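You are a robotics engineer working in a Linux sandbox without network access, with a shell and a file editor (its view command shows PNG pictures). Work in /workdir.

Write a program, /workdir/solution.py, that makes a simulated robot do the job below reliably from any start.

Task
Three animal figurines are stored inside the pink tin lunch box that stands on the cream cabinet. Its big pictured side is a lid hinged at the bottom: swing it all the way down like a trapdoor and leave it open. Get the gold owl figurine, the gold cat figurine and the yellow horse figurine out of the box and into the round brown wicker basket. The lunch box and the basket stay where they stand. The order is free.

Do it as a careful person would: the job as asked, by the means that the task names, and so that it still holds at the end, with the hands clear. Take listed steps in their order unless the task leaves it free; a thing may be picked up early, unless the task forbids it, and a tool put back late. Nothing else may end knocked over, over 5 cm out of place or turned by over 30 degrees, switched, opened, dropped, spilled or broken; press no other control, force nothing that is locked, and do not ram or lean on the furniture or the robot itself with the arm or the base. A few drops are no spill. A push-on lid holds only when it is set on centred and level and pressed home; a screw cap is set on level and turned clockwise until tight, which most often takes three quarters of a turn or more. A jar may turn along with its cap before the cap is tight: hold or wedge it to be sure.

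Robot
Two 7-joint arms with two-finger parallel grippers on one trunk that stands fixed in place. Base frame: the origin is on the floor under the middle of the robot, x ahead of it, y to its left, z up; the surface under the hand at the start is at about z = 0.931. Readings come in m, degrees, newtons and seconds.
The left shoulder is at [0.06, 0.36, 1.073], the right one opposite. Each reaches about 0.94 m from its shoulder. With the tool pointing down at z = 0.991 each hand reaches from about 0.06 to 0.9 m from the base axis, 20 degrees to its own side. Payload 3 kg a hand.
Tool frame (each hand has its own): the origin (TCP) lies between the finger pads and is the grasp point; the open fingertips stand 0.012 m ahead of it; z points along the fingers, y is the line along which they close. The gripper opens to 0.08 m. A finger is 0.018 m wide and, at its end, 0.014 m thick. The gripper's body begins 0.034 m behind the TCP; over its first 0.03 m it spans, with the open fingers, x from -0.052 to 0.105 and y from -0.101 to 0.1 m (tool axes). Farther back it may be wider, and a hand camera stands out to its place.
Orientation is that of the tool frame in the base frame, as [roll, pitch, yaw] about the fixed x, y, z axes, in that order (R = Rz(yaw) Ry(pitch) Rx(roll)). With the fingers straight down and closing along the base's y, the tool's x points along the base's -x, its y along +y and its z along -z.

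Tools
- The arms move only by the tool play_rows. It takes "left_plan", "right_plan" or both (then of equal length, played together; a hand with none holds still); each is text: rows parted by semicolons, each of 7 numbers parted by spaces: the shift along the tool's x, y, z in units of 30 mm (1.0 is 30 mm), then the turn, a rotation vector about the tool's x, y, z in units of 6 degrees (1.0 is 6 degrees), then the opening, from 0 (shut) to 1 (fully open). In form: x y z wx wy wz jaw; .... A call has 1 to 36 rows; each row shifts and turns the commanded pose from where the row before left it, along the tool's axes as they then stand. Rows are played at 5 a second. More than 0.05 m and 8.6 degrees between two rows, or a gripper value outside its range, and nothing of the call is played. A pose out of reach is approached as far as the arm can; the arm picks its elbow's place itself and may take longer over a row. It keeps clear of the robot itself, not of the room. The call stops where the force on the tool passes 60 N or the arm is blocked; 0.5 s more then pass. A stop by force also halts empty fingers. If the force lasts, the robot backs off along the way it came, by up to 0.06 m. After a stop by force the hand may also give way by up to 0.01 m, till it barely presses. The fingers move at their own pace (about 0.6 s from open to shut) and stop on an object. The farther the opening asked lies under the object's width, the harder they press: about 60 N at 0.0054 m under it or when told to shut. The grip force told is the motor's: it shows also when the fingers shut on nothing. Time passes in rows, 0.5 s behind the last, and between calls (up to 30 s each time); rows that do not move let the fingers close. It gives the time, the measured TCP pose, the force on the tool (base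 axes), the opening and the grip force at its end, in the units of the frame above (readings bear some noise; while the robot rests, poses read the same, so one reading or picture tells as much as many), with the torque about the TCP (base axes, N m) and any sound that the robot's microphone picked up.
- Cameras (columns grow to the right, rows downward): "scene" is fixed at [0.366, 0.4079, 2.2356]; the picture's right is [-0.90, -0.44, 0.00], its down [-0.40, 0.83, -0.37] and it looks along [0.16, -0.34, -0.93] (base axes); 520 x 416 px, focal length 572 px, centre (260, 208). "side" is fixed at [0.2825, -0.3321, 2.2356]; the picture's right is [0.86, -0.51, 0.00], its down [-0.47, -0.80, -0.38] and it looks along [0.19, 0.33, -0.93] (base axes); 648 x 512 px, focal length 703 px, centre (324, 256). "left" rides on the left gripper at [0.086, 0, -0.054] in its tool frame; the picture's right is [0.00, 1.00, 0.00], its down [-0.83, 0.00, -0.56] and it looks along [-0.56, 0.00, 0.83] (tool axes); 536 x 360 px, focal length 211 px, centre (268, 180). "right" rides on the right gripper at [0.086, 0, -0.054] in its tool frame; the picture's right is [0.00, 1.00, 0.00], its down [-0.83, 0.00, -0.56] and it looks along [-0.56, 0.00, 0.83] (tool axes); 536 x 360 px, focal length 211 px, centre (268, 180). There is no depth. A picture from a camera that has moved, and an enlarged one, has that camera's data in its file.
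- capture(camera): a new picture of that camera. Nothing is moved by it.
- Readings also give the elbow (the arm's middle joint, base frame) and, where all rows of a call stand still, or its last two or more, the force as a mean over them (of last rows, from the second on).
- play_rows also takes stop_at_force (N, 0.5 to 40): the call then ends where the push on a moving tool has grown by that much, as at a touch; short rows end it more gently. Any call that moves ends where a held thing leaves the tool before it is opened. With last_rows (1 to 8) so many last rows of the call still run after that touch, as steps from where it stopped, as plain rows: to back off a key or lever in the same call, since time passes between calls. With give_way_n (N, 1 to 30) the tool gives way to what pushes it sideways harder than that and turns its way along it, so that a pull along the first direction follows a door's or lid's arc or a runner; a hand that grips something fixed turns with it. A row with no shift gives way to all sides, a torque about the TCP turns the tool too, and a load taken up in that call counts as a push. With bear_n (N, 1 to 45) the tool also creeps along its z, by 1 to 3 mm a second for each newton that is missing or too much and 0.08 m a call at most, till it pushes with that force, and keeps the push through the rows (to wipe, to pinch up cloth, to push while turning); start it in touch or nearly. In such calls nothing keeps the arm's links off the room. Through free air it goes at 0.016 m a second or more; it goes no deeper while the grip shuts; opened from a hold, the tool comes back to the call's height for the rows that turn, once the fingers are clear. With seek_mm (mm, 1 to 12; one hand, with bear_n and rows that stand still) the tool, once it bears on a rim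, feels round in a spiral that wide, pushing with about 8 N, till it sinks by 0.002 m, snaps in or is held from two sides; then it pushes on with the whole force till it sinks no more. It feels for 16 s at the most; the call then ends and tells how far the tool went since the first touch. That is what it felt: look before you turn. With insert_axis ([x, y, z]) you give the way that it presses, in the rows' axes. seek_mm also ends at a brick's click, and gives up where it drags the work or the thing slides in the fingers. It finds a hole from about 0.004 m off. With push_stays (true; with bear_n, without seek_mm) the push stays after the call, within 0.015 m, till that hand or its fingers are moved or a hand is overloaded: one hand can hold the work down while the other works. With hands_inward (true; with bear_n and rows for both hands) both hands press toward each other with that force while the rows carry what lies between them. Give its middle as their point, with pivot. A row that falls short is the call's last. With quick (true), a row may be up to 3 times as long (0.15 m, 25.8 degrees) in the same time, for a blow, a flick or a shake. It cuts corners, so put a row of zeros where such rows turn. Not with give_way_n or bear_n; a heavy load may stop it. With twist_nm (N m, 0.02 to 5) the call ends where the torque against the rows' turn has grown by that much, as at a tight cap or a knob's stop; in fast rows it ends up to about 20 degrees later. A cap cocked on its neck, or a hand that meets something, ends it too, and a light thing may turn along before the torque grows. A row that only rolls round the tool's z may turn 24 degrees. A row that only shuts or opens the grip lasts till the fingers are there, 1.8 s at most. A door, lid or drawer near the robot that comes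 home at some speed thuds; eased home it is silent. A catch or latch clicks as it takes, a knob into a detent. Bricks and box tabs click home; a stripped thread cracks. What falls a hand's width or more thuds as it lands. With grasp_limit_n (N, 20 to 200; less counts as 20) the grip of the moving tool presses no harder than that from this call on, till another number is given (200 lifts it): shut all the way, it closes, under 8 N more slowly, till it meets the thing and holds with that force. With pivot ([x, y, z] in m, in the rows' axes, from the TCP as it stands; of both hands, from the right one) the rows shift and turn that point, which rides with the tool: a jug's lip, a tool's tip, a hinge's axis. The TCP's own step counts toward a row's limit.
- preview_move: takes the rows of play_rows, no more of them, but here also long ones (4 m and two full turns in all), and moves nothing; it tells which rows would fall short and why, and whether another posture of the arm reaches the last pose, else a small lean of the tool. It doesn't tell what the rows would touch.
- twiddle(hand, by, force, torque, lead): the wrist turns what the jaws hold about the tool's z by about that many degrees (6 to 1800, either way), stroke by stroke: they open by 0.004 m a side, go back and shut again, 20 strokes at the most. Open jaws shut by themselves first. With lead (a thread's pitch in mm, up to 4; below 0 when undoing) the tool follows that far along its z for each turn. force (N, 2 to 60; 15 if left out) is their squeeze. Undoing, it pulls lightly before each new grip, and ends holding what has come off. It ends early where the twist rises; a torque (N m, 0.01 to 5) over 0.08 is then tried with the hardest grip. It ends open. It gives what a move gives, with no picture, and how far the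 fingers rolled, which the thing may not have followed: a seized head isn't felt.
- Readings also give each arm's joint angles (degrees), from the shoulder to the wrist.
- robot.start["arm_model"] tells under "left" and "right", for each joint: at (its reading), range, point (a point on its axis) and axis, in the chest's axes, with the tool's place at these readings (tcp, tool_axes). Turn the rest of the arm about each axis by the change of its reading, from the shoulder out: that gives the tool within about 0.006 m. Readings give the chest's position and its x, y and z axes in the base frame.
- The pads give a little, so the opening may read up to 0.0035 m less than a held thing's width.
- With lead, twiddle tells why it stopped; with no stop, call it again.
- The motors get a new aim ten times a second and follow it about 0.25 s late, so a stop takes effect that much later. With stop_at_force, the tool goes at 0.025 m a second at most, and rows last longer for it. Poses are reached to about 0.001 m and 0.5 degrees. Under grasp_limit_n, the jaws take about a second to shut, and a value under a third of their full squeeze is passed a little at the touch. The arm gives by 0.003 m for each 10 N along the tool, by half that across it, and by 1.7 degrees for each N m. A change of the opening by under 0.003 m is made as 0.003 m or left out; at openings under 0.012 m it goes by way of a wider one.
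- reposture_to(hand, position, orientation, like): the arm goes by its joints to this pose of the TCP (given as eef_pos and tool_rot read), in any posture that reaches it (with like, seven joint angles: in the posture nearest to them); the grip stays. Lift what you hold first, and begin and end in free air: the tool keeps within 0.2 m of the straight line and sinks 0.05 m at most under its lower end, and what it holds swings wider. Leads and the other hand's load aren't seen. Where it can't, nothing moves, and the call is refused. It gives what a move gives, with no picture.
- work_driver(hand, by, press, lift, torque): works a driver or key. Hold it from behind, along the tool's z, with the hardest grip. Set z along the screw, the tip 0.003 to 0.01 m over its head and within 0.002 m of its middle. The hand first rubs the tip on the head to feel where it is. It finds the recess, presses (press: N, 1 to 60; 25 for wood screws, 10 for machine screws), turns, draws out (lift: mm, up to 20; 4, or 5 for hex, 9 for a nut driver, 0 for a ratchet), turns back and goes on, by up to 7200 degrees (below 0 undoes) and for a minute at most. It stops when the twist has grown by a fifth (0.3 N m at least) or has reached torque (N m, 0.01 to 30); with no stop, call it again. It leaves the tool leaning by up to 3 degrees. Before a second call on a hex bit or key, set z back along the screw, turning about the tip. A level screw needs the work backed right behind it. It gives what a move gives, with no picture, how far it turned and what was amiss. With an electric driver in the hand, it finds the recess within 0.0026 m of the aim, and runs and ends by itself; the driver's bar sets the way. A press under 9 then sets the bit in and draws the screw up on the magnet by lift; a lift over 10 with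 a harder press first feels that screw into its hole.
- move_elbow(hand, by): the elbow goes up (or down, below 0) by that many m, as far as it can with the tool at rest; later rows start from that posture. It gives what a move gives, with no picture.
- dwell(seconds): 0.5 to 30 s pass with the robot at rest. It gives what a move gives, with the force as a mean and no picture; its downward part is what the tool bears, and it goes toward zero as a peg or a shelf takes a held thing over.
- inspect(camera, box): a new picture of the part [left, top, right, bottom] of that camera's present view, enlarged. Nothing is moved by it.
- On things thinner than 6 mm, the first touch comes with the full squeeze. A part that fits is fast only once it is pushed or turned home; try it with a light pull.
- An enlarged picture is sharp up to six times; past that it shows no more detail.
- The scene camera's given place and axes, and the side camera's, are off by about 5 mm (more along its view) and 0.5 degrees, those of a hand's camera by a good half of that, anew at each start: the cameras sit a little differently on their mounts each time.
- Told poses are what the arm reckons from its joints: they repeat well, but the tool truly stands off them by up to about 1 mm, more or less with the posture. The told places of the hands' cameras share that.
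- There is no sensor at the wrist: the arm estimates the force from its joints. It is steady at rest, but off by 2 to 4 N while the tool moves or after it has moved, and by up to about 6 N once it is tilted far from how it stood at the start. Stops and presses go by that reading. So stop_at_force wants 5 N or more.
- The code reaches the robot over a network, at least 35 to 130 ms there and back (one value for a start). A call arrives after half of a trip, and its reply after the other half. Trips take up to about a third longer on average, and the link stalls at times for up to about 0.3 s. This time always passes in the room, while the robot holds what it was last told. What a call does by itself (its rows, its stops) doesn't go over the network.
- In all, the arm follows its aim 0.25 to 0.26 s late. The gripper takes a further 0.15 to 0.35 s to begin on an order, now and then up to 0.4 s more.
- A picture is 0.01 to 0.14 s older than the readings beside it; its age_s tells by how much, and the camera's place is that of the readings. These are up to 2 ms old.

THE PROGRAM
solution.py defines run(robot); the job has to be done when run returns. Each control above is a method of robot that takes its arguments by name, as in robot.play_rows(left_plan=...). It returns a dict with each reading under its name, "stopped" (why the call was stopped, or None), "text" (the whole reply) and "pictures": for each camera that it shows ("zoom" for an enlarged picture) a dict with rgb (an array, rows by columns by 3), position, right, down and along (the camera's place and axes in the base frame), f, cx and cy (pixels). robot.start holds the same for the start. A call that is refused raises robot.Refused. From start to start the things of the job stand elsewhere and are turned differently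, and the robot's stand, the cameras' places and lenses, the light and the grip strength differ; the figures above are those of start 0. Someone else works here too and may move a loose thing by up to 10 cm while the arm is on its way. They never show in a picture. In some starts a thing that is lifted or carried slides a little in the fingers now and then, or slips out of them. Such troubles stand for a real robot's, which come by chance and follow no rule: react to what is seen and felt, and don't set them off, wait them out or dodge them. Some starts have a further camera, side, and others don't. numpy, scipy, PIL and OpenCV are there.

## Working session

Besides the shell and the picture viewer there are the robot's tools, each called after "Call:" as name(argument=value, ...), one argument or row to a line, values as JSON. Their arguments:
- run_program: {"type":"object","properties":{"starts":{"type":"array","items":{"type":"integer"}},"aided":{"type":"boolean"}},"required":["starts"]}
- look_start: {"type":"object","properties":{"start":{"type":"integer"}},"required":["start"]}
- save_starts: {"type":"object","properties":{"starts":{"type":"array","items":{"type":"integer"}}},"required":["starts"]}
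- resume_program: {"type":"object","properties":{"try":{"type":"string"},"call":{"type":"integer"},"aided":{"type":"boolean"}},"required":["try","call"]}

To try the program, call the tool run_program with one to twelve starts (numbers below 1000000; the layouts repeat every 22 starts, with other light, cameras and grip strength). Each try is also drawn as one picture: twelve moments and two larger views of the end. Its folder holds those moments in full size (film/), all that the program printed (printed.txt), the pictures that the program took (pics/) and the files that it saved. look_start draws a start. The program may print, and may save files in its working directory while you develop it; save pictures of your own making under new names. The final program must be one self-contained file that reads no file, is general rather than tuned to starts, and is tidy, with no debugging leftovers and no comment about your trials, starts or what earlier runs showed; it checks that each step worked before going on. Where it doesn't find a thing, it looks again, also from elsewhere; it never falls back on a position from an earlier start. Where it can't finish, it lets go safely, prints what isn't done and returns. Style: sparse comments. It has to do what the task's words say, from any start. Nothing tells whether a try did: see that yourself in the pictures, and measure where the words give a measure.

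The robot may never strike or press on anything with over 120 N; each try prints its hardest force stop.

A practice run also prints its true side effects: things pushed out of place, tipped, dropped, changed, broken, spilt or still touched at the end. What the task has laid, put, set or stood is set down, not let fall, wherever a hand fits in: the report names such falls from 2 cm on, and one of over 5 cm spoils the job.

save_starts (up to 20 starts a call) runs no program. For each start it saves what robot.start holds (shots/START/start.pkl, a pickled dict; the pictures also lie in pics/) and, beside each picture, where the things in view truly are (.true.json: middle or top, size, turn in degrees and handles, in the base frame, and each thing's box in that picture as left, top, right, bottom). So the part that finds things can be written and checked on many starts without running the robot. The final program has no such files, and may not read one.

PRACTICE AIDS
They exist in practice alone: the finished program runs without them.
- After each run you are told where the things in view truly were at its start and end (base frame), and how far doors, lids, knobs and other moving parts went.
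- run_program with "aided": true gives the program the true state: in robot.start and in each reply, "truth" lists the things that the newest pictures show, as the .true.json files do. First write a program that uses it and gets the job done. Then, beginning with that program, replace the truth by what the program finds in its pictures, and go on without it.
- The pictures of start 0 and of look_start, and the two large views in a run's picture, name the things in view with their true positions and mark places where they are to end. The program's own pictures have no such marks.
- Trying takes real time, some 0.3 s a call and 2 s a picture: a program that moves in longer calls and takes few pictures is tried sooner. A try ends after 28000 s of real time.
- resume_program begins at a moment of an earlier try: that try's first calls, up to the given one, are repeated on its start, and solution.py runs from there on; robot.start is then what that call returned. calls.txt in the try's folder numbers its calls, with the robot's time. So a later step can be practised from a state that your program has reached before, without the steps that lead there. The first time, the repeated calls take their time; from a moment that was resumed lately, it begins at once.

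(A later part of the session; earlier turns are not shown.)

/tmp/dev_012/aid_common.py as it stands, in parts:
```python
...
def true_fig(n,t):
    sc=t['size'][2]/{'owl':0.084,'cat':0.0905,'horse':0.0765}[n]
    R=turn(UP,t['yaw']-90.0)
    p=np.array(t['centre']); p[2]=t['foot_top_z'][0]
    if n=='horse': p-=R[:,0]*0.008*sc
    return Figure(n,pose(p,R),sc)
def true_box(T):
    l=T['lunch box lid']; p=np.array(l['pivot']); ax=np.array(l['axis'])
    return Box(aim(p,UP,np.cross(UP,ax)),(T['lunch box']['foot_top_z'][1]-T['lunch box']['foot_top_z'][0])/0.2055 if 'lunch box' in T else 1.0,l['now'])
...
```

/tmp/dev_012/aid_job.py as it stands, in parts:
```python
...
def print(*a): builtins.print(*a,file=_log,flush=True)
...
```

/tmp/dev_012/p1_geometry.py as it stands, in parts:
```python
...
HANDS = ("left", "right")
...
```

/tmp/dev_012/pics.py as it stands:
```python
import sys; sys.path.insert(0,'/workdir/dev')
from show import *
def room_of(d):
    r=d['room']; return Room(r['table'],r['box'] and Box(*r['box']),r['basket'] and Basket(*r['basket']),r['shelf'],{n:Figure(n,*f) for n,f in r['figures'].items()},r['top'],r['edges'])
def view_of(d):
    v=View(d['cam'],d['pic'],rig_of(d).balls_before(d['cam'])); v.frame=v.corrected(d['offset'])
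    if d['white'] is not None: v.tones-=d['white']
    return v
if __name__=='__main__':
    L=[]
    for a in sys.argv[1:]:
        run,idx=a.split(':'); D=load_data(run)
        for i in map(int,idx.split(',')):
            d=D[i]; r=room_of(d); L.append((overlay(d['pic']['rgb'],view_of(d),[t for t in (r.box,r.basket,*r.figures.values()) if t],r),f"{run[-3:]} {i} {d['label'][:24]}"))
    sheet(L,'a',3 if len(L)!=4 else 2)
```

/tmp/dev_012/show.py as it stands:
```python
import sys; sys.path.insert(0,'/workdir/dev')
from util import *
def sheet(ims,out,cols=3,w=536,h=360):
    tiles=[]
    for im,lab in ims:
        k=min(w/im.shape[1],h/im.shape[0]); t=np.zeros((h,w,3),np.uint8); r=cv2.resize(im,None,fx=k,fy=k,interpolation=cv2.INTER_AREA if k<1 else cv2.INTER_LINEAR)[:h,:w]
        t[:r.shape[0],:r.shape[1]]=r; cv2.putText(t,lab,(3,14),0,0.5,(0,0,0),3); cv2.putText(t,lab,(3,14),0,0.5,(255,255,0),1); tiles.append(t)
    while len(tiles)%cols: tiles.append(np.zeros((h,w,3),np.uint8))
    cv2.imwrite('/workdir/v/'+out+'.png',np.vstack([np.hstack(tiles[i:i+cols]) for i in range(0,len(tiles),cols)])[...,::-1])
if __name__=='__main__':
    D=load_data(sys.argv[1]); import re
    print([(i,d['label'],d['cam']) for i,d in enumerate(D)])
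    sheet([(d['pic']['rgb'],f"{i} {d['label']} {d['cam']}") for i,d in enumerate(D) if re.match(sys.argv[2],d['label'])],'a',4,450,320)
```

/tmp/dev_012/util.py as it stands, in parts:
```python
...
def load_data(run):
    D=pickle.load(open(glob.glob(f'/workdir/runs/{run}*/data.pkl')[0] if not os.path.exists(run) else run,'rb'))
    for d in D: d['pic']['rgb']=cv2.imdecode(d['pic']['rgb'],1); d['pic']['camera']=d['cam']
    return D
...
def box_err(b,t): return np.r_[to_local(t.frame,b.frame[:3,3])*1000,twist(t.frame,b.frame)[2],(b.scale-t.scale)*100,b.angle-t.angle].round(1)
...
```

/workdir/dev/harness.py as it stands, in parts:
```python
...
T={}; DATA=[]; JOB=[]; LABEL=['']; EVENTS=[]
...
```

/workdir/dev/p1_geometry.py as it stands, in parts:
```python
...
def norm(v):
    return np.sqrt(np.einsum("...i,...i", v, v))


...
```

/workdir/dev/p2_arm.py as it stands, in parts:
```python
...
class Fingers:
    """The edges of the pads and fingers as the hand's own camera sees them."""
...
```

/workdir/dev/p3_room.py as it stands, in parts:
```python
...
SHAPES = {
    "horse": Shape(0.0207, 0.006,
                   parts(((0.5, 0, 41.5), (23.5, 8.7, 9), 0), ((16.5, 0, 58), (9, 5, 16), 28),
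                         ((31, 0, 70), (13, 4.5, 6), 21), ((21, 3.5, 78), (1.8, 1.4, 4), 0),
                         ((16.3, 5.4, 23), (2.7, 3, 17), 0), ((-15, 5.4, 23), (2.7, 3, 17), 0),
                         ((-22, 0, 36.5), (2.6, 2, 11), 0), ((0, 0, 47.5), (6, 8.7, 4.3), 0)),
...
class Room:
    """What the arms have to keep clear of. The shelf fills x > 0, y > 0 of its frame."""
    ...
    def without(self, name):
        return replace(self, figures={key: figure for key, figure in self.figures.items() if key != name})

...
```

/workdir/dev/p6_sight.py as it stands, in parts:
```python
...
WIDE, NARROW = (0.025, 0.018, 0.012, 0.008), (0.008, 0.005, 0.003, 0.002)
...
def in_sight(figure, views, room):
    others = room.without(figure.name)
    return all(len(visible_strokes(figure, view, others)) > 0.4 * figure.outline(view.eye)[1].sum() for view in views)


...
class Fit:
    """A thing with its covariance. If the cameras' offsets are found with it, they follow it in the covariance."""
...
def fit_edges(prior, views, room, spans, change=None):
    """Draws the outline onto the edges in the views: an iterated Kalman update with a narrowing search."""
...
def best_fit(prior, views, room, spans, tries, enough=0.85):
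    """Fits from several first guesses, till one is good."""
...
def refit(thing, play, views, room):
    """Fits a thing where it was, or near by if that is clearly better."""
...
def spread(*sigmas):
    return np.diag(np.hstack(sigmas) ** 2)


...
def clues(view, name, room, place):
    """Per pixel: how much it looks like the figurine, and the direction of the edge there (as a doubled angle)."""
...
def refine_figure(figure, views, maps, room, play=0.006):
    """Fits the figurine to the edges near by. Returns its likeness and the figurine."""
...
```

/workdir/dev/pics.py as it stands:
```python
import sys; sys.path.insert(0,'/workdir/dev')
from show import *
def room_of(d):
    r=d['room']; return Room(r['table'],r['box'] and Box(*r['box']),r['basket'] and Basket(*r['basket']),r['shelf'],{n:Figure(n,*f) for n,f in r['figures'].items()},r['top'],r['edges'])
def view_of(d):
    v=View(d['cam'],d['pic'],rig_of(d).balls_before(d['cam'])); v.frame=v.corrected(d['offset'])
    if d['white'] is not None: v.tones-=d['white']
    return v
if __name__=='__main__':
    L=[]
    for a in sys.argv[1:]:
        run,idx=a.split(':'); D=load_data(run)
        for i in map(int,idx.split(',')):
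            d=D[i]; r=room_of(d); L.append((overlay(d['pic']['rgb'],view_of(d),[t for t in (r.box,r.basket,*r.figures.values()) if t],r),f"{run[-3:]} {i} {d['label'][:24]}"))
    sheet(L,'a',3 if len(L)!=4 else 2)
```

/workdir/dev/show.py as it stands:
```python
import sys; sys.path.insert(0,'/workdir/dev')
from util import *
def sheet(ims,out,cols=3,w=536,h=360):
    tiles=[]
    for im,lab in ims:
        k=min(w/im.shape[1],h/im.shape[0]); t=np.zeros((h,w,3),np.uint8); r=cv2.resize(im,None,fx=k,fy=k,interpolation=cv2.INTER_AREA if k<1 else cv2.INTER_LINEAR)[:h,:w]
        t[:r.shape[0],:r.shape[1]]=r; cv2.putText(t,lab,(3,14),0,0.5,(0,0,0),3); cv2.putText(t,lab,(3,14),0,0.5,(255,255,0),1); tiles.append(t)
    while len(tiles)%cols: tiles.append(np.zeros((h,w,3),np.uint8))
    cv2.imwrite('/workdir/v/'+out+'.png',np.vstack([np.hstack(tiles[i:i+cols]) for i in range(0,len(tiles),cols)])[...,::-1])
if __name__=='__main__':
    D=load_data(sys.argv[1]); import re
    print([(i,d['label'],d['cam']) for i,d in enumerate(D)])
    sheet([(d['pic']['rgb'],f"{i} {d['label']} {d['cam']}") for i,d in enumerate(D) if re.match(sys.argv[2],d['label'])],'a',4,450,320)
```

```bash
cd /workdir && grep -h 'Fingers' runs/013_start58/log.txt runs/013_start59/log.txt; cat > dev/t12.py <<'EOF'
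from pics import *
tot=[]
for run in sorted(glob.glob('/workdir/runs/'+sys.argv[1])):
    D=load_data(run+'/data.pkl'); s=run[-11:]; n=0; OFF=None
    for i in range(len(D)-3):
        Q=D[i:i+4]
        if not all(d['label'].startswith('examine') and d['cam']==Q[0]['cam'] and d['cam'] in HANDS and d['label']==Q[0]['label'] for d in Q) or D[i-1]['label']==Q[0]['label']: continue
        n+=1
        if n>5: break
        V=[view_of(d) for d in Q]; room=room_of(Q[0]); T=Q[3]['truth']; off=np.zeros((4,6)); off[V[0].index]=Q[0]['offset']
        def err():
            E=[]
            for name in SHAPES:
                t=T.get(name+' figurine')
                if not t or t['tilt']>5: continue
                f=true_fig(name,t); r=room.without(name)
                if not in_sight(f,V[1::2],r): continue
                sc,g=refine_figure(f,V[1::2],[clues(v,name,r,f.middle) for v in V[1::2]],r,0.004)
                E.append(g.middle-f.middle)
            return norm(np.mean(E,0))*1000 if E else np.nan
        e0=err(); f0=refit(room.box,spread(0.008, 0.005, 0.0005, 2, 0.001, 1),V[::2],room); b0=norm(box_err(f0.thing,true_box(T))[:2])
        doubt=spread([0.004, 0.004, 0.008, 0.6, 0.6, 0.4] * 2, [0.002, 0.002, 0.004, 0.2, 0.2, 0.2] * 2)
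        d0=[d for d in D if d['cam']==Q[0]['cam']][0]; v=view_of(d0); v.free[:]=1
        ff=best_fit(Fit(Fingers(d0['tools'][d0['cam']],d0['w'][d0['cam']]),block_diag(spread(0.0002),doubt),np.zeros((4,6))),[v],Room(0),(0.005, 0.003, 0.002, 0.0015),12,0.95)
        fit=fit_edges(Fit(f0.thing,block_diag(spread(0.003,0.003,0.0005,1,0.001,1),ff.covariance[1:,1:]),off),V,room,NARROW[1:]); e1=err(); b1=norm(box_err(fit.thing,true_box(T))[:2])
        s+=' | %s fig %.1f>%.1f box %.1f>%.1f sh %.2f>%.2f'%(Q[0]['cam'][0],e0,e1,b0,b1,f0.share,fit.share); tot.append((e0,e1,b0,b1))
    print(s,flush=True)
print(np.nanmean(tot,0))
EOF
cd dev; export OMP_NUM_THREADS=1; timeout 550 python t12.py '013*5?' > /tmp/a.txt & timeout 550 python t12.py '013*6?' > /tmp/b.txt & wait; cat /tmp/a.txt /tmp/b.txt
```

```text
best_fit  0.0s Fingers share 1.00 n 60
best_fit  0.1s Fingers share 0.73 n 60
best_fit  0.0s Fingers share 1.00 n 60
best_fit  0.0s Fingers share 1.00 n 60
013_start52 | l fig 1.6>1.4 box 0.6>0.0 sh 0.96>0.97 | r fig 1.9>1.6 box 2.1>3.0 sh 0.93>0.99 | r fig 1.4>1.4 box 2.2>2.1 sh 0.92>0.93
013_start56 | l fig 0.4>0.4 box 2.0>1.9 sh 0.96>0.96 | r fig 1.7>1.1 box 0.8>1.5 sh 0.76>0.85 | r fig 1.6>1.3 box 1.6>1.9 sh 0.94>0.91
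013_start58 | l fig 1.1>0.8 box 1.6>2.6 sh 0.87>0.91 | r fig 2.6>1.9 box 6.3>3.2 sh 0.64>0.95 | r fig 2.4>3.1 box 6.0>5.3 sh 0.78>0.83 | r fig 0.3>0.7 box 7.6>7.7 sh 0.84>0.86 | l fig nan>nan box 0.7>0.6 sh 0.94>0.96
013_start59 | l fig 0.6>0.6 box 3.2>3.3 sh 0.90>0.91 | r fig 1.8>1.4 box 1.0>3.1 sh 0.67>0.77 | r fig 1.5>1.5 box 0.6>0.5 sh 0.86>0.82
[1.4564 1.3274 2.5996 2.6306]
013_start60 | l fig 1.0>1.0 box 2.1>1.9 sh 0.90>0.93 | r fig 0.9>0.5 box 1.2>1.5 sh 0.91>0.98 | l fig 1.0>0.9 box 1.8>1.5 sh 0.86>0.95 | r fig 1.1>1.2 box 1.5>2.2 sh 0.93>0.98 | r fig 0.6>0.4 box 13.8>13.1 sh 0.48>0.45
013_start61 | l fig 0.4>0.4 box 2.5>2.5 sh 0.97>0.90 | r fig 2.1>1.9 box 2.1>2.0 sh 0.91>0.96 | r fig 1.7>1.9 box 2.7>2.2 sh 0.88>0.90 | r fig 0.9>1.1 box 2.4>1.2 sh 0.94>0.97 | r fig nan>nan box 2.7>2.8 sh 0.89>0.93
013_start64 | l fig 1.0>1.0 box 0.3>1.7 sh 0.86>0.96 | r fig 1.3>0.9 box 3.0>2.5 sh 0.85>0.92 | l fig 0.6>0.6 box 4.0>4.5 sh 1.00>0.97 | r fig 0.7>0.2 box 3.8>3.2 sh 0.78>0.93
013_start65 | l fig 0.9>0.8 box 2.2>1.8 sh 0.92>0.94 | r fig 1.6>1.0 box 1.4>1.7 sh 0.91>0.95 | l fig 1.1>0.9 box 2.8>2.7 sh 0.75>0.89 | r fig 2.5>1.8 box 1.5>1.8 sh 0.92>0.94 | r fig 2.2>1.5 box 0.3>1.1 sh 0.87>0.94
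[1.2028 1.     2.7512 2.7298]
```

```bash
cd /workdir && cat build.sh && wc -l dev/p*.py && cat dev/p1_geometry.py dev/p2_arm.py
```

```text
#!/bin/bash
# ./build.sh [dev|<extra dev file>]
cd /workdir; cat dev/p[0-9]*.py > solution.py
if [ -n "$1" ]; then cat dev/aid_common.py dev/harness.py >> solution.py; [ "$1" != dev ] && cat dev/$1.py >> solution.py; fi
python -c "import ast;ast.parse(open('solution.py').read())" && wc -l solution.py
  127 dev/p1_geometry.py
  138 dev/p2_arm.py
  307 dev/p3_room.py
  198 dev/p4_rig.py
  407 dev/p5_plan.py
  364 dev/p6_sight.py
  223 dev/p7_watch.py
  210 dev/p8_job.py
   15 dev/pics.py
 1989 total
"""Open the lunch box and move its three figurines into the basket."""
from contextlib import suppress
from dataclasses import dataclass, field, replace
from functools import partial
from itertools import product
from operator import attrgetter, itemgetter

import cv2
import numpy as np
from scipy import ndimage
from scipy.linalg import block_diag
from scipy.spatial.transform import Rotation

EX, EY, UP = np.eye(3)
HANDS = ("left", "right")
FULL_OPEN = 0.08
TIP = 0.012
FINGER = 0.014
PARKED = np.array([-20.0, -63, 0, 143, 0, 100, -20])
ROUGH_TOP = 0.93
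SCORE = itemgetter(0)


class Trouble(Exception):
    """A step didn't work."""


class Stuck(Trouble):
    """Something else is better done first."""


class Astray(Trouble):
    """The box or the basket has to be found anew."""


# ---------------------------------------------------------------- geometry

def norm(v):
    return np.sqrt(np.einsum("...i,...i", v, v))


def unit(v):
    return v / norm(v)[..., None]


def heading(degrees):
    a = np.radians(degrees)
    return np.stack([np.cos(a), np.sin(a), np.zeros_like(a)], -1)


def turn(axis, degrees):
    return Rotation.from_rotvec(np.multiply.outer(degrees, axis), degrees=True).as_matrix()


def pose(place, axes=np.eye(3)):
    out = np.zeros(np.broadcast_shapes(np.shape(place)[:-1], axes.shape[:-2]) + (4, 4))
    out[..., :3, :3], out[..., :3, 3], out[..., 3, 3] = axes, place, 1
    return out


def aim(place, z, x):
    z = unit(z)
    x = unit(x - z * (x @ z))
    return pose(place, np.column_stack([x, np.cross(z, x), z]))


def shifted(frame, by):
    return pose(frame[..., :3, 3] + by, frame[..., :3, :3])


def to_world(frame, points):
    return points @ np.swapaxes(frame[..., :3, :3], -1, -2) + frame[..., None, :3, 3]


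def to_local(frame, points):
    return (points - frame[:3, 3]) @ frame[:3, :3]


def twist(a, b):
    """Rotation vector in degrees that leads from frame a to frame b, in a's axes."""
    return Rotation.from_matrix(a[:3, :3].T @ b[:3, :3]).as_rotvec(degrees=True)


def between(a, b, count):
    share = np.arange(1, count + 1) / count
    places = a[:3, 3] + np.outer(share, b[:3, 3] - a[:3, 3])
    return list(pose(places, a[:3, :3] @ turn(twist(a, b), share)))


def row_of_balls(a, b, radius, count):
    return np.column_stack([np.linspace(a, b, count), np.full(count, radius)])


def block_distance(points, low, high):
    over = np.maximum(np.asarray(low) - points, points - np.asarray(high))
    deepest = np.maximum(np.maximum(over[..., 0], over[..., 1]), over[..., 2])
    return np.where(deepest > 0, norm(np.maximum(over, 0)), deepest)


def balls_distance(points, balls):
    gap = np.full(points.shape[:-1], np.inf)
    for ball in balls:
        gap = np.minimum(gap, norm(points - ball[:3]) - ball[3])
    return gap


def ring_strokes(middle, radius, count):
    """Strokes are pairs of points close together; they stand for bits of an edge."""
    return middle + radius * heading(np.linspace(0, 360, count, endpoint=False)[:, None] + (0, 0.5))


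def line_strokes(a, b, count):
    share = (np.arange(count) + 0.5)[:, None, None] / count + np.array([[0], [0.001]])
    return a + share * (b - a)


def block_strokes(low, high, eye, counts):
    """Strokes along a block's edges, and how many of the two faces at each are turned to the eye."""
    bounds, strokes, facing = np.array([low, high]), [], []
    for axis, i, j in product(range(3), (0, 1), (0, 1)):
        sides = np.roll([[0, i, j], [1, i, j]], axis, 1)
        ends = bounds[sides, range(3)]
        strokes.append(line_strokes(*ends, counts[axis]))
        facing += [np.delete((eye > ends[0]) == sides[0], axis).sum()] * counts[axis]
    return np.vstack(strokes), np.array(facing)


# ---------------------------------------------------------------- the robot's shape and kinematics

PALM = np.vstack(
    [row_of_balls((x, -0.092, -0.043), (x, 0.092, -0.043), 0.009, 19) for x in (-0.012, 0.012)]
    + [row_of_balls((0, -0.078, -0.058), (0, 0.078, -0.058), 0.024, 9),
       row_of_balls((0, -0.075, -0.085), (0, 0.075, -0.085), 0.031, 6),
       row_of_balls((0, -0.075, -0.125), (0, 0.075, -0.125), 0.03, 4),
       row_of_balls((0, 0, -0.115), (0, 0, -0.15), 0.047, 2),
       row_of_balls((0.04, 0, -0.092), (0.07, 0, -0.077), 0.011, 3),
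       row_of_balls((0.092, -0.006, -0.065), (0.092, 0.006, -0.065), 0.019, 2)]
    + [row_of_balls((-0.043, y, -0.051), (-0.043, y, -0.078), 0.011, 3) for y in (-0.009, 0.009)])
HAND_OUTLINE = np.vstack([
    row_of_balls((0, -0.08, -0.06), (0, 0.08, -0.06), 0.033, 6),
    row_of_balls((0, -0.07, -0.115), (0, 0.07, -0.115), 0.04, 2),
    row_of_balls((0, -0.045, -0.006), (0, 0.045, -0.006), 0.021, 4),
    [(0, 0, -0.125, 0.052), (0.092, 0, -0.065, 0.024), (-0.035, 0, -0.064, 0.03)]])


def finger_balls(opening):
    one = np.vstack(
        [row_of_balls((x, 0.007, 0.005), (x, 0.007, -0.005), 0.007, 3) for x in (-0.003, 0.003)]
        + [row_of_balls((x, 0.012, -0.013), (x, 0.021, -0.031), 0.006, 4) for x in (-0.004, 0.004)]
        + [row_of_balls((x, 0.003, 0.009), (x, 0.011, 0.009), 0.003, 2) for x in (-0.006, 0.006)])
    one[:, 1] += opening / 2
    return np.vstack([one, one * (1, -1, 1, 1)])


@dataclass
class Fingers:
    """The edges of the pads and fingers as the hand's own camera sees them."""
    tool: np.ndarray
    opening: float
    CORNERS = np.array([(9, 1, 7.9), (9, 9.4, 8), (9, 8.9, -6.6), (-9, 8.6, -6.8), (-9, 1, -6.7),
                        (9, 17.3, -9.8), (9, 28.3, -25.5)]) / 1000

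    def changed(self, by):
        return Fingers(self.tool, self.opening + by[0])

    def outline(self, _eye):
        corners = self.CORNERS + self.opening / 2 * EY
        one = np.vstack([line_strokes(corners[i], corners[i + 1], 6) for i in (0, 1, 2, 3, 5)])
        return to_world(self.tool, np.vstack([one, one * (1, -1, 1)])), np.ones(2 * len(one), bool)


class Arm:
    """Kinematics of one arm, for many postures (rows of joint angles in degrees) at once."""

    def __init__(self, hand, start):
        model = start["arm_model"][hand]
        chest = pose(start["chest position"], np.array(start["chest axes"]).T)
        self.zero = np.array(model["at"])
        self.low, self.high = np.array(model["range"]).T
        self.points = to_world(chest, np.array(model["point"]))
        self.axes = unit(np.array(model["axis"]) @ chest[:3, :3].T)
        x, _, z = np.array(model["tool_axes"])
        self.tool = chest @ aim(model["tcp"], z, x)
        self.shoulder = self.points[0]
        self.side = np.sign(self.shoulder[1])
        self.links = self.link_balls()
        self.radii = np.concatenate([balls[:, 3] for _, balls in self.links])
        self.stock = np.random.default_rng(1).uniform((-70, -70, -100, 30, -160, -25, self.low[6]),
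                                                      (110, 85, 100, 168, 160, 150, self.high[6]), (80000, 7))
        tools = self.tool_at(self.stock)
        useful = (tools[:, 0, 3] > 0.1) & (np.abs(tools[:, 2, 3] - self.shoulder[2] - 0.1) < 0.35)
        self.stock, self.keys = self.stock[useful], self.key(tools[useful])

    @staticmethod
    def key(tools):
        return np.hstack([tools[:, :3, 3], 0.25 * tools[:, :3, 2], 0.12 * tools[:, :3, 0]])

    def guesses(self, goals, count):
        """For each goal, stock postures that bring the tool near it."""
        apart = (self.keys ** 2).sum(1) - 2 * self.key(goals) @ self.keys.T
        return self.stock[np.argpartition(apart, count, axis=1)[:, :count]]

    def within_reach(self, tools):
        z = tools[..., :3, 2]
        wrist = tools[..., :3, 3] - 0.207 * z - self.shoulder
        along = (wrist * z).sum(-1)
        return np.hypot(along, norm(wrist - along[..., None] * z) - 0.088) < 0.715

    def link_balls(self):
        shoulder, _, upper, elbow, wrist, _, _ = self.points
        along = self.axes[4] * np.sign(self.axes[4] @ (wrist - elbow))
        bulge = -self.side * self.axes[5]
        tcp, z = self.tool[:3, 3], self.tool[:3, 2]
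        hand = np.column_stack([to_world(self.tool, HAND_OUTLINE[:, :3]), HAND_OUTLINE[:, 3]])
        return [
            (2, row_of_balls(shoulder, upper, 0.07, 4)),
            (3, row_of_balls(elbow - 0.055 * self.axes[3], elbow + 0.055 * self.axes[3], 0.065, 2)),
            (4, row_of_balls(wrist - 0.33 * along, wrist - 0.21 * along, 0.06, 3)),
            (4, row_of_balls(wrist - 0.17 * along + 0.04 * bulge, wrist - 0.07 * along + 0.08 * bulge, 0.047, 3)),
            (4, row_of_balls(wrist, wrist + 0.08 * bulge, 0.055, 3)),
            (5, row_of_balls(tcp - 0.17 * z, tcp - 0.25 * z, 0.049, 3)),
            (6, hand)]

    def chain(self, q):
        frames, frame = [], np.eye(4)
        for axis, point, angle in zip(self.axes, self.points, np.radians(q - self.zero).T):
            cross = np.cross(np.eye(3), axis)
            rotation = (np.eye(3) + np.multiply.outer(np.sin(angle), cross)
                        + np.multiply.outer(1 - np.cos(angle), cross @ cross))
            frame = frame @ pose(point - rotation @ point, rotation)
            frames.append(frame)
        return frames

    def tool_at(self, q):
        return self.chain(q)[-1] @ self.tool

    def centres(self, q):
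        frames = self.chain(q)
        return np.concatenate([to_world(frames[i], balls[:, :3]) for i, balls in self.links], -2)

    def solve(self, q, goals, rounds):
        """Damped least squares from the postures q; also tells which of them arrived."""
        for _ in range(rounds):
            frames = self.chain(q)
            tool = frames[-1] @ self.tool
            spin = Rotation.from_matrix(goals[:, :3, :3] @ np.swapaxes(tool[:, :3, :3], 1, 2)).as_rotvec()
            error = np.hstack([goals[:, :3, 3] - tool[:, :3, 3], 0.3 * spin])
            jacobian = np.empty((len(q), 7, 6))
            for i, frame in enumerate(frames):
                axis = frame[:, :3, :3] @ self.axes[i]
                lever = tool[:, :3, 3] - frame[:, :3, :3] @ self.points[i] - frame[:, :3, 3]
                jacobian[:, i] = np.hstack([np.cross(axis, lever), 0.3 * axis])
            damping = (1e-5 + 0.1 * norm(error) ** 2)[:, None, None] * np.eye(6)
            weights = np.linalg.solve(np.swapaxes(jacobian, 1, 2) @ jacobian + damping, error[..., None])
            q = np.clip(q + np.degrees(jacobian @ weights)[..., 0], self.low + 4, self.high - 4)
        return q, norm(error) < 0.001

    def strain(self, q):
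        """Grows near joint limits, at full stretch and with a low elbow."""
        margin = np.minimum(q - self.low, self.high - q) / (70, 25, 70, 25, 25, 25, 25)
        elbow = to_world(self.chain(q)[2], self.points[3:4])[:, 0, 2] - self.shoulder[2]
        return ((np.maximum(1 - margin, 0) ** 2) @ (6, 1, 6, 1, 1, 1, 1) + 2 * np.maximum((55 - q[:, 3]) / 25, 0) ** 2
                + 4 * np.maximum(0.18 - elbow, 0))
```

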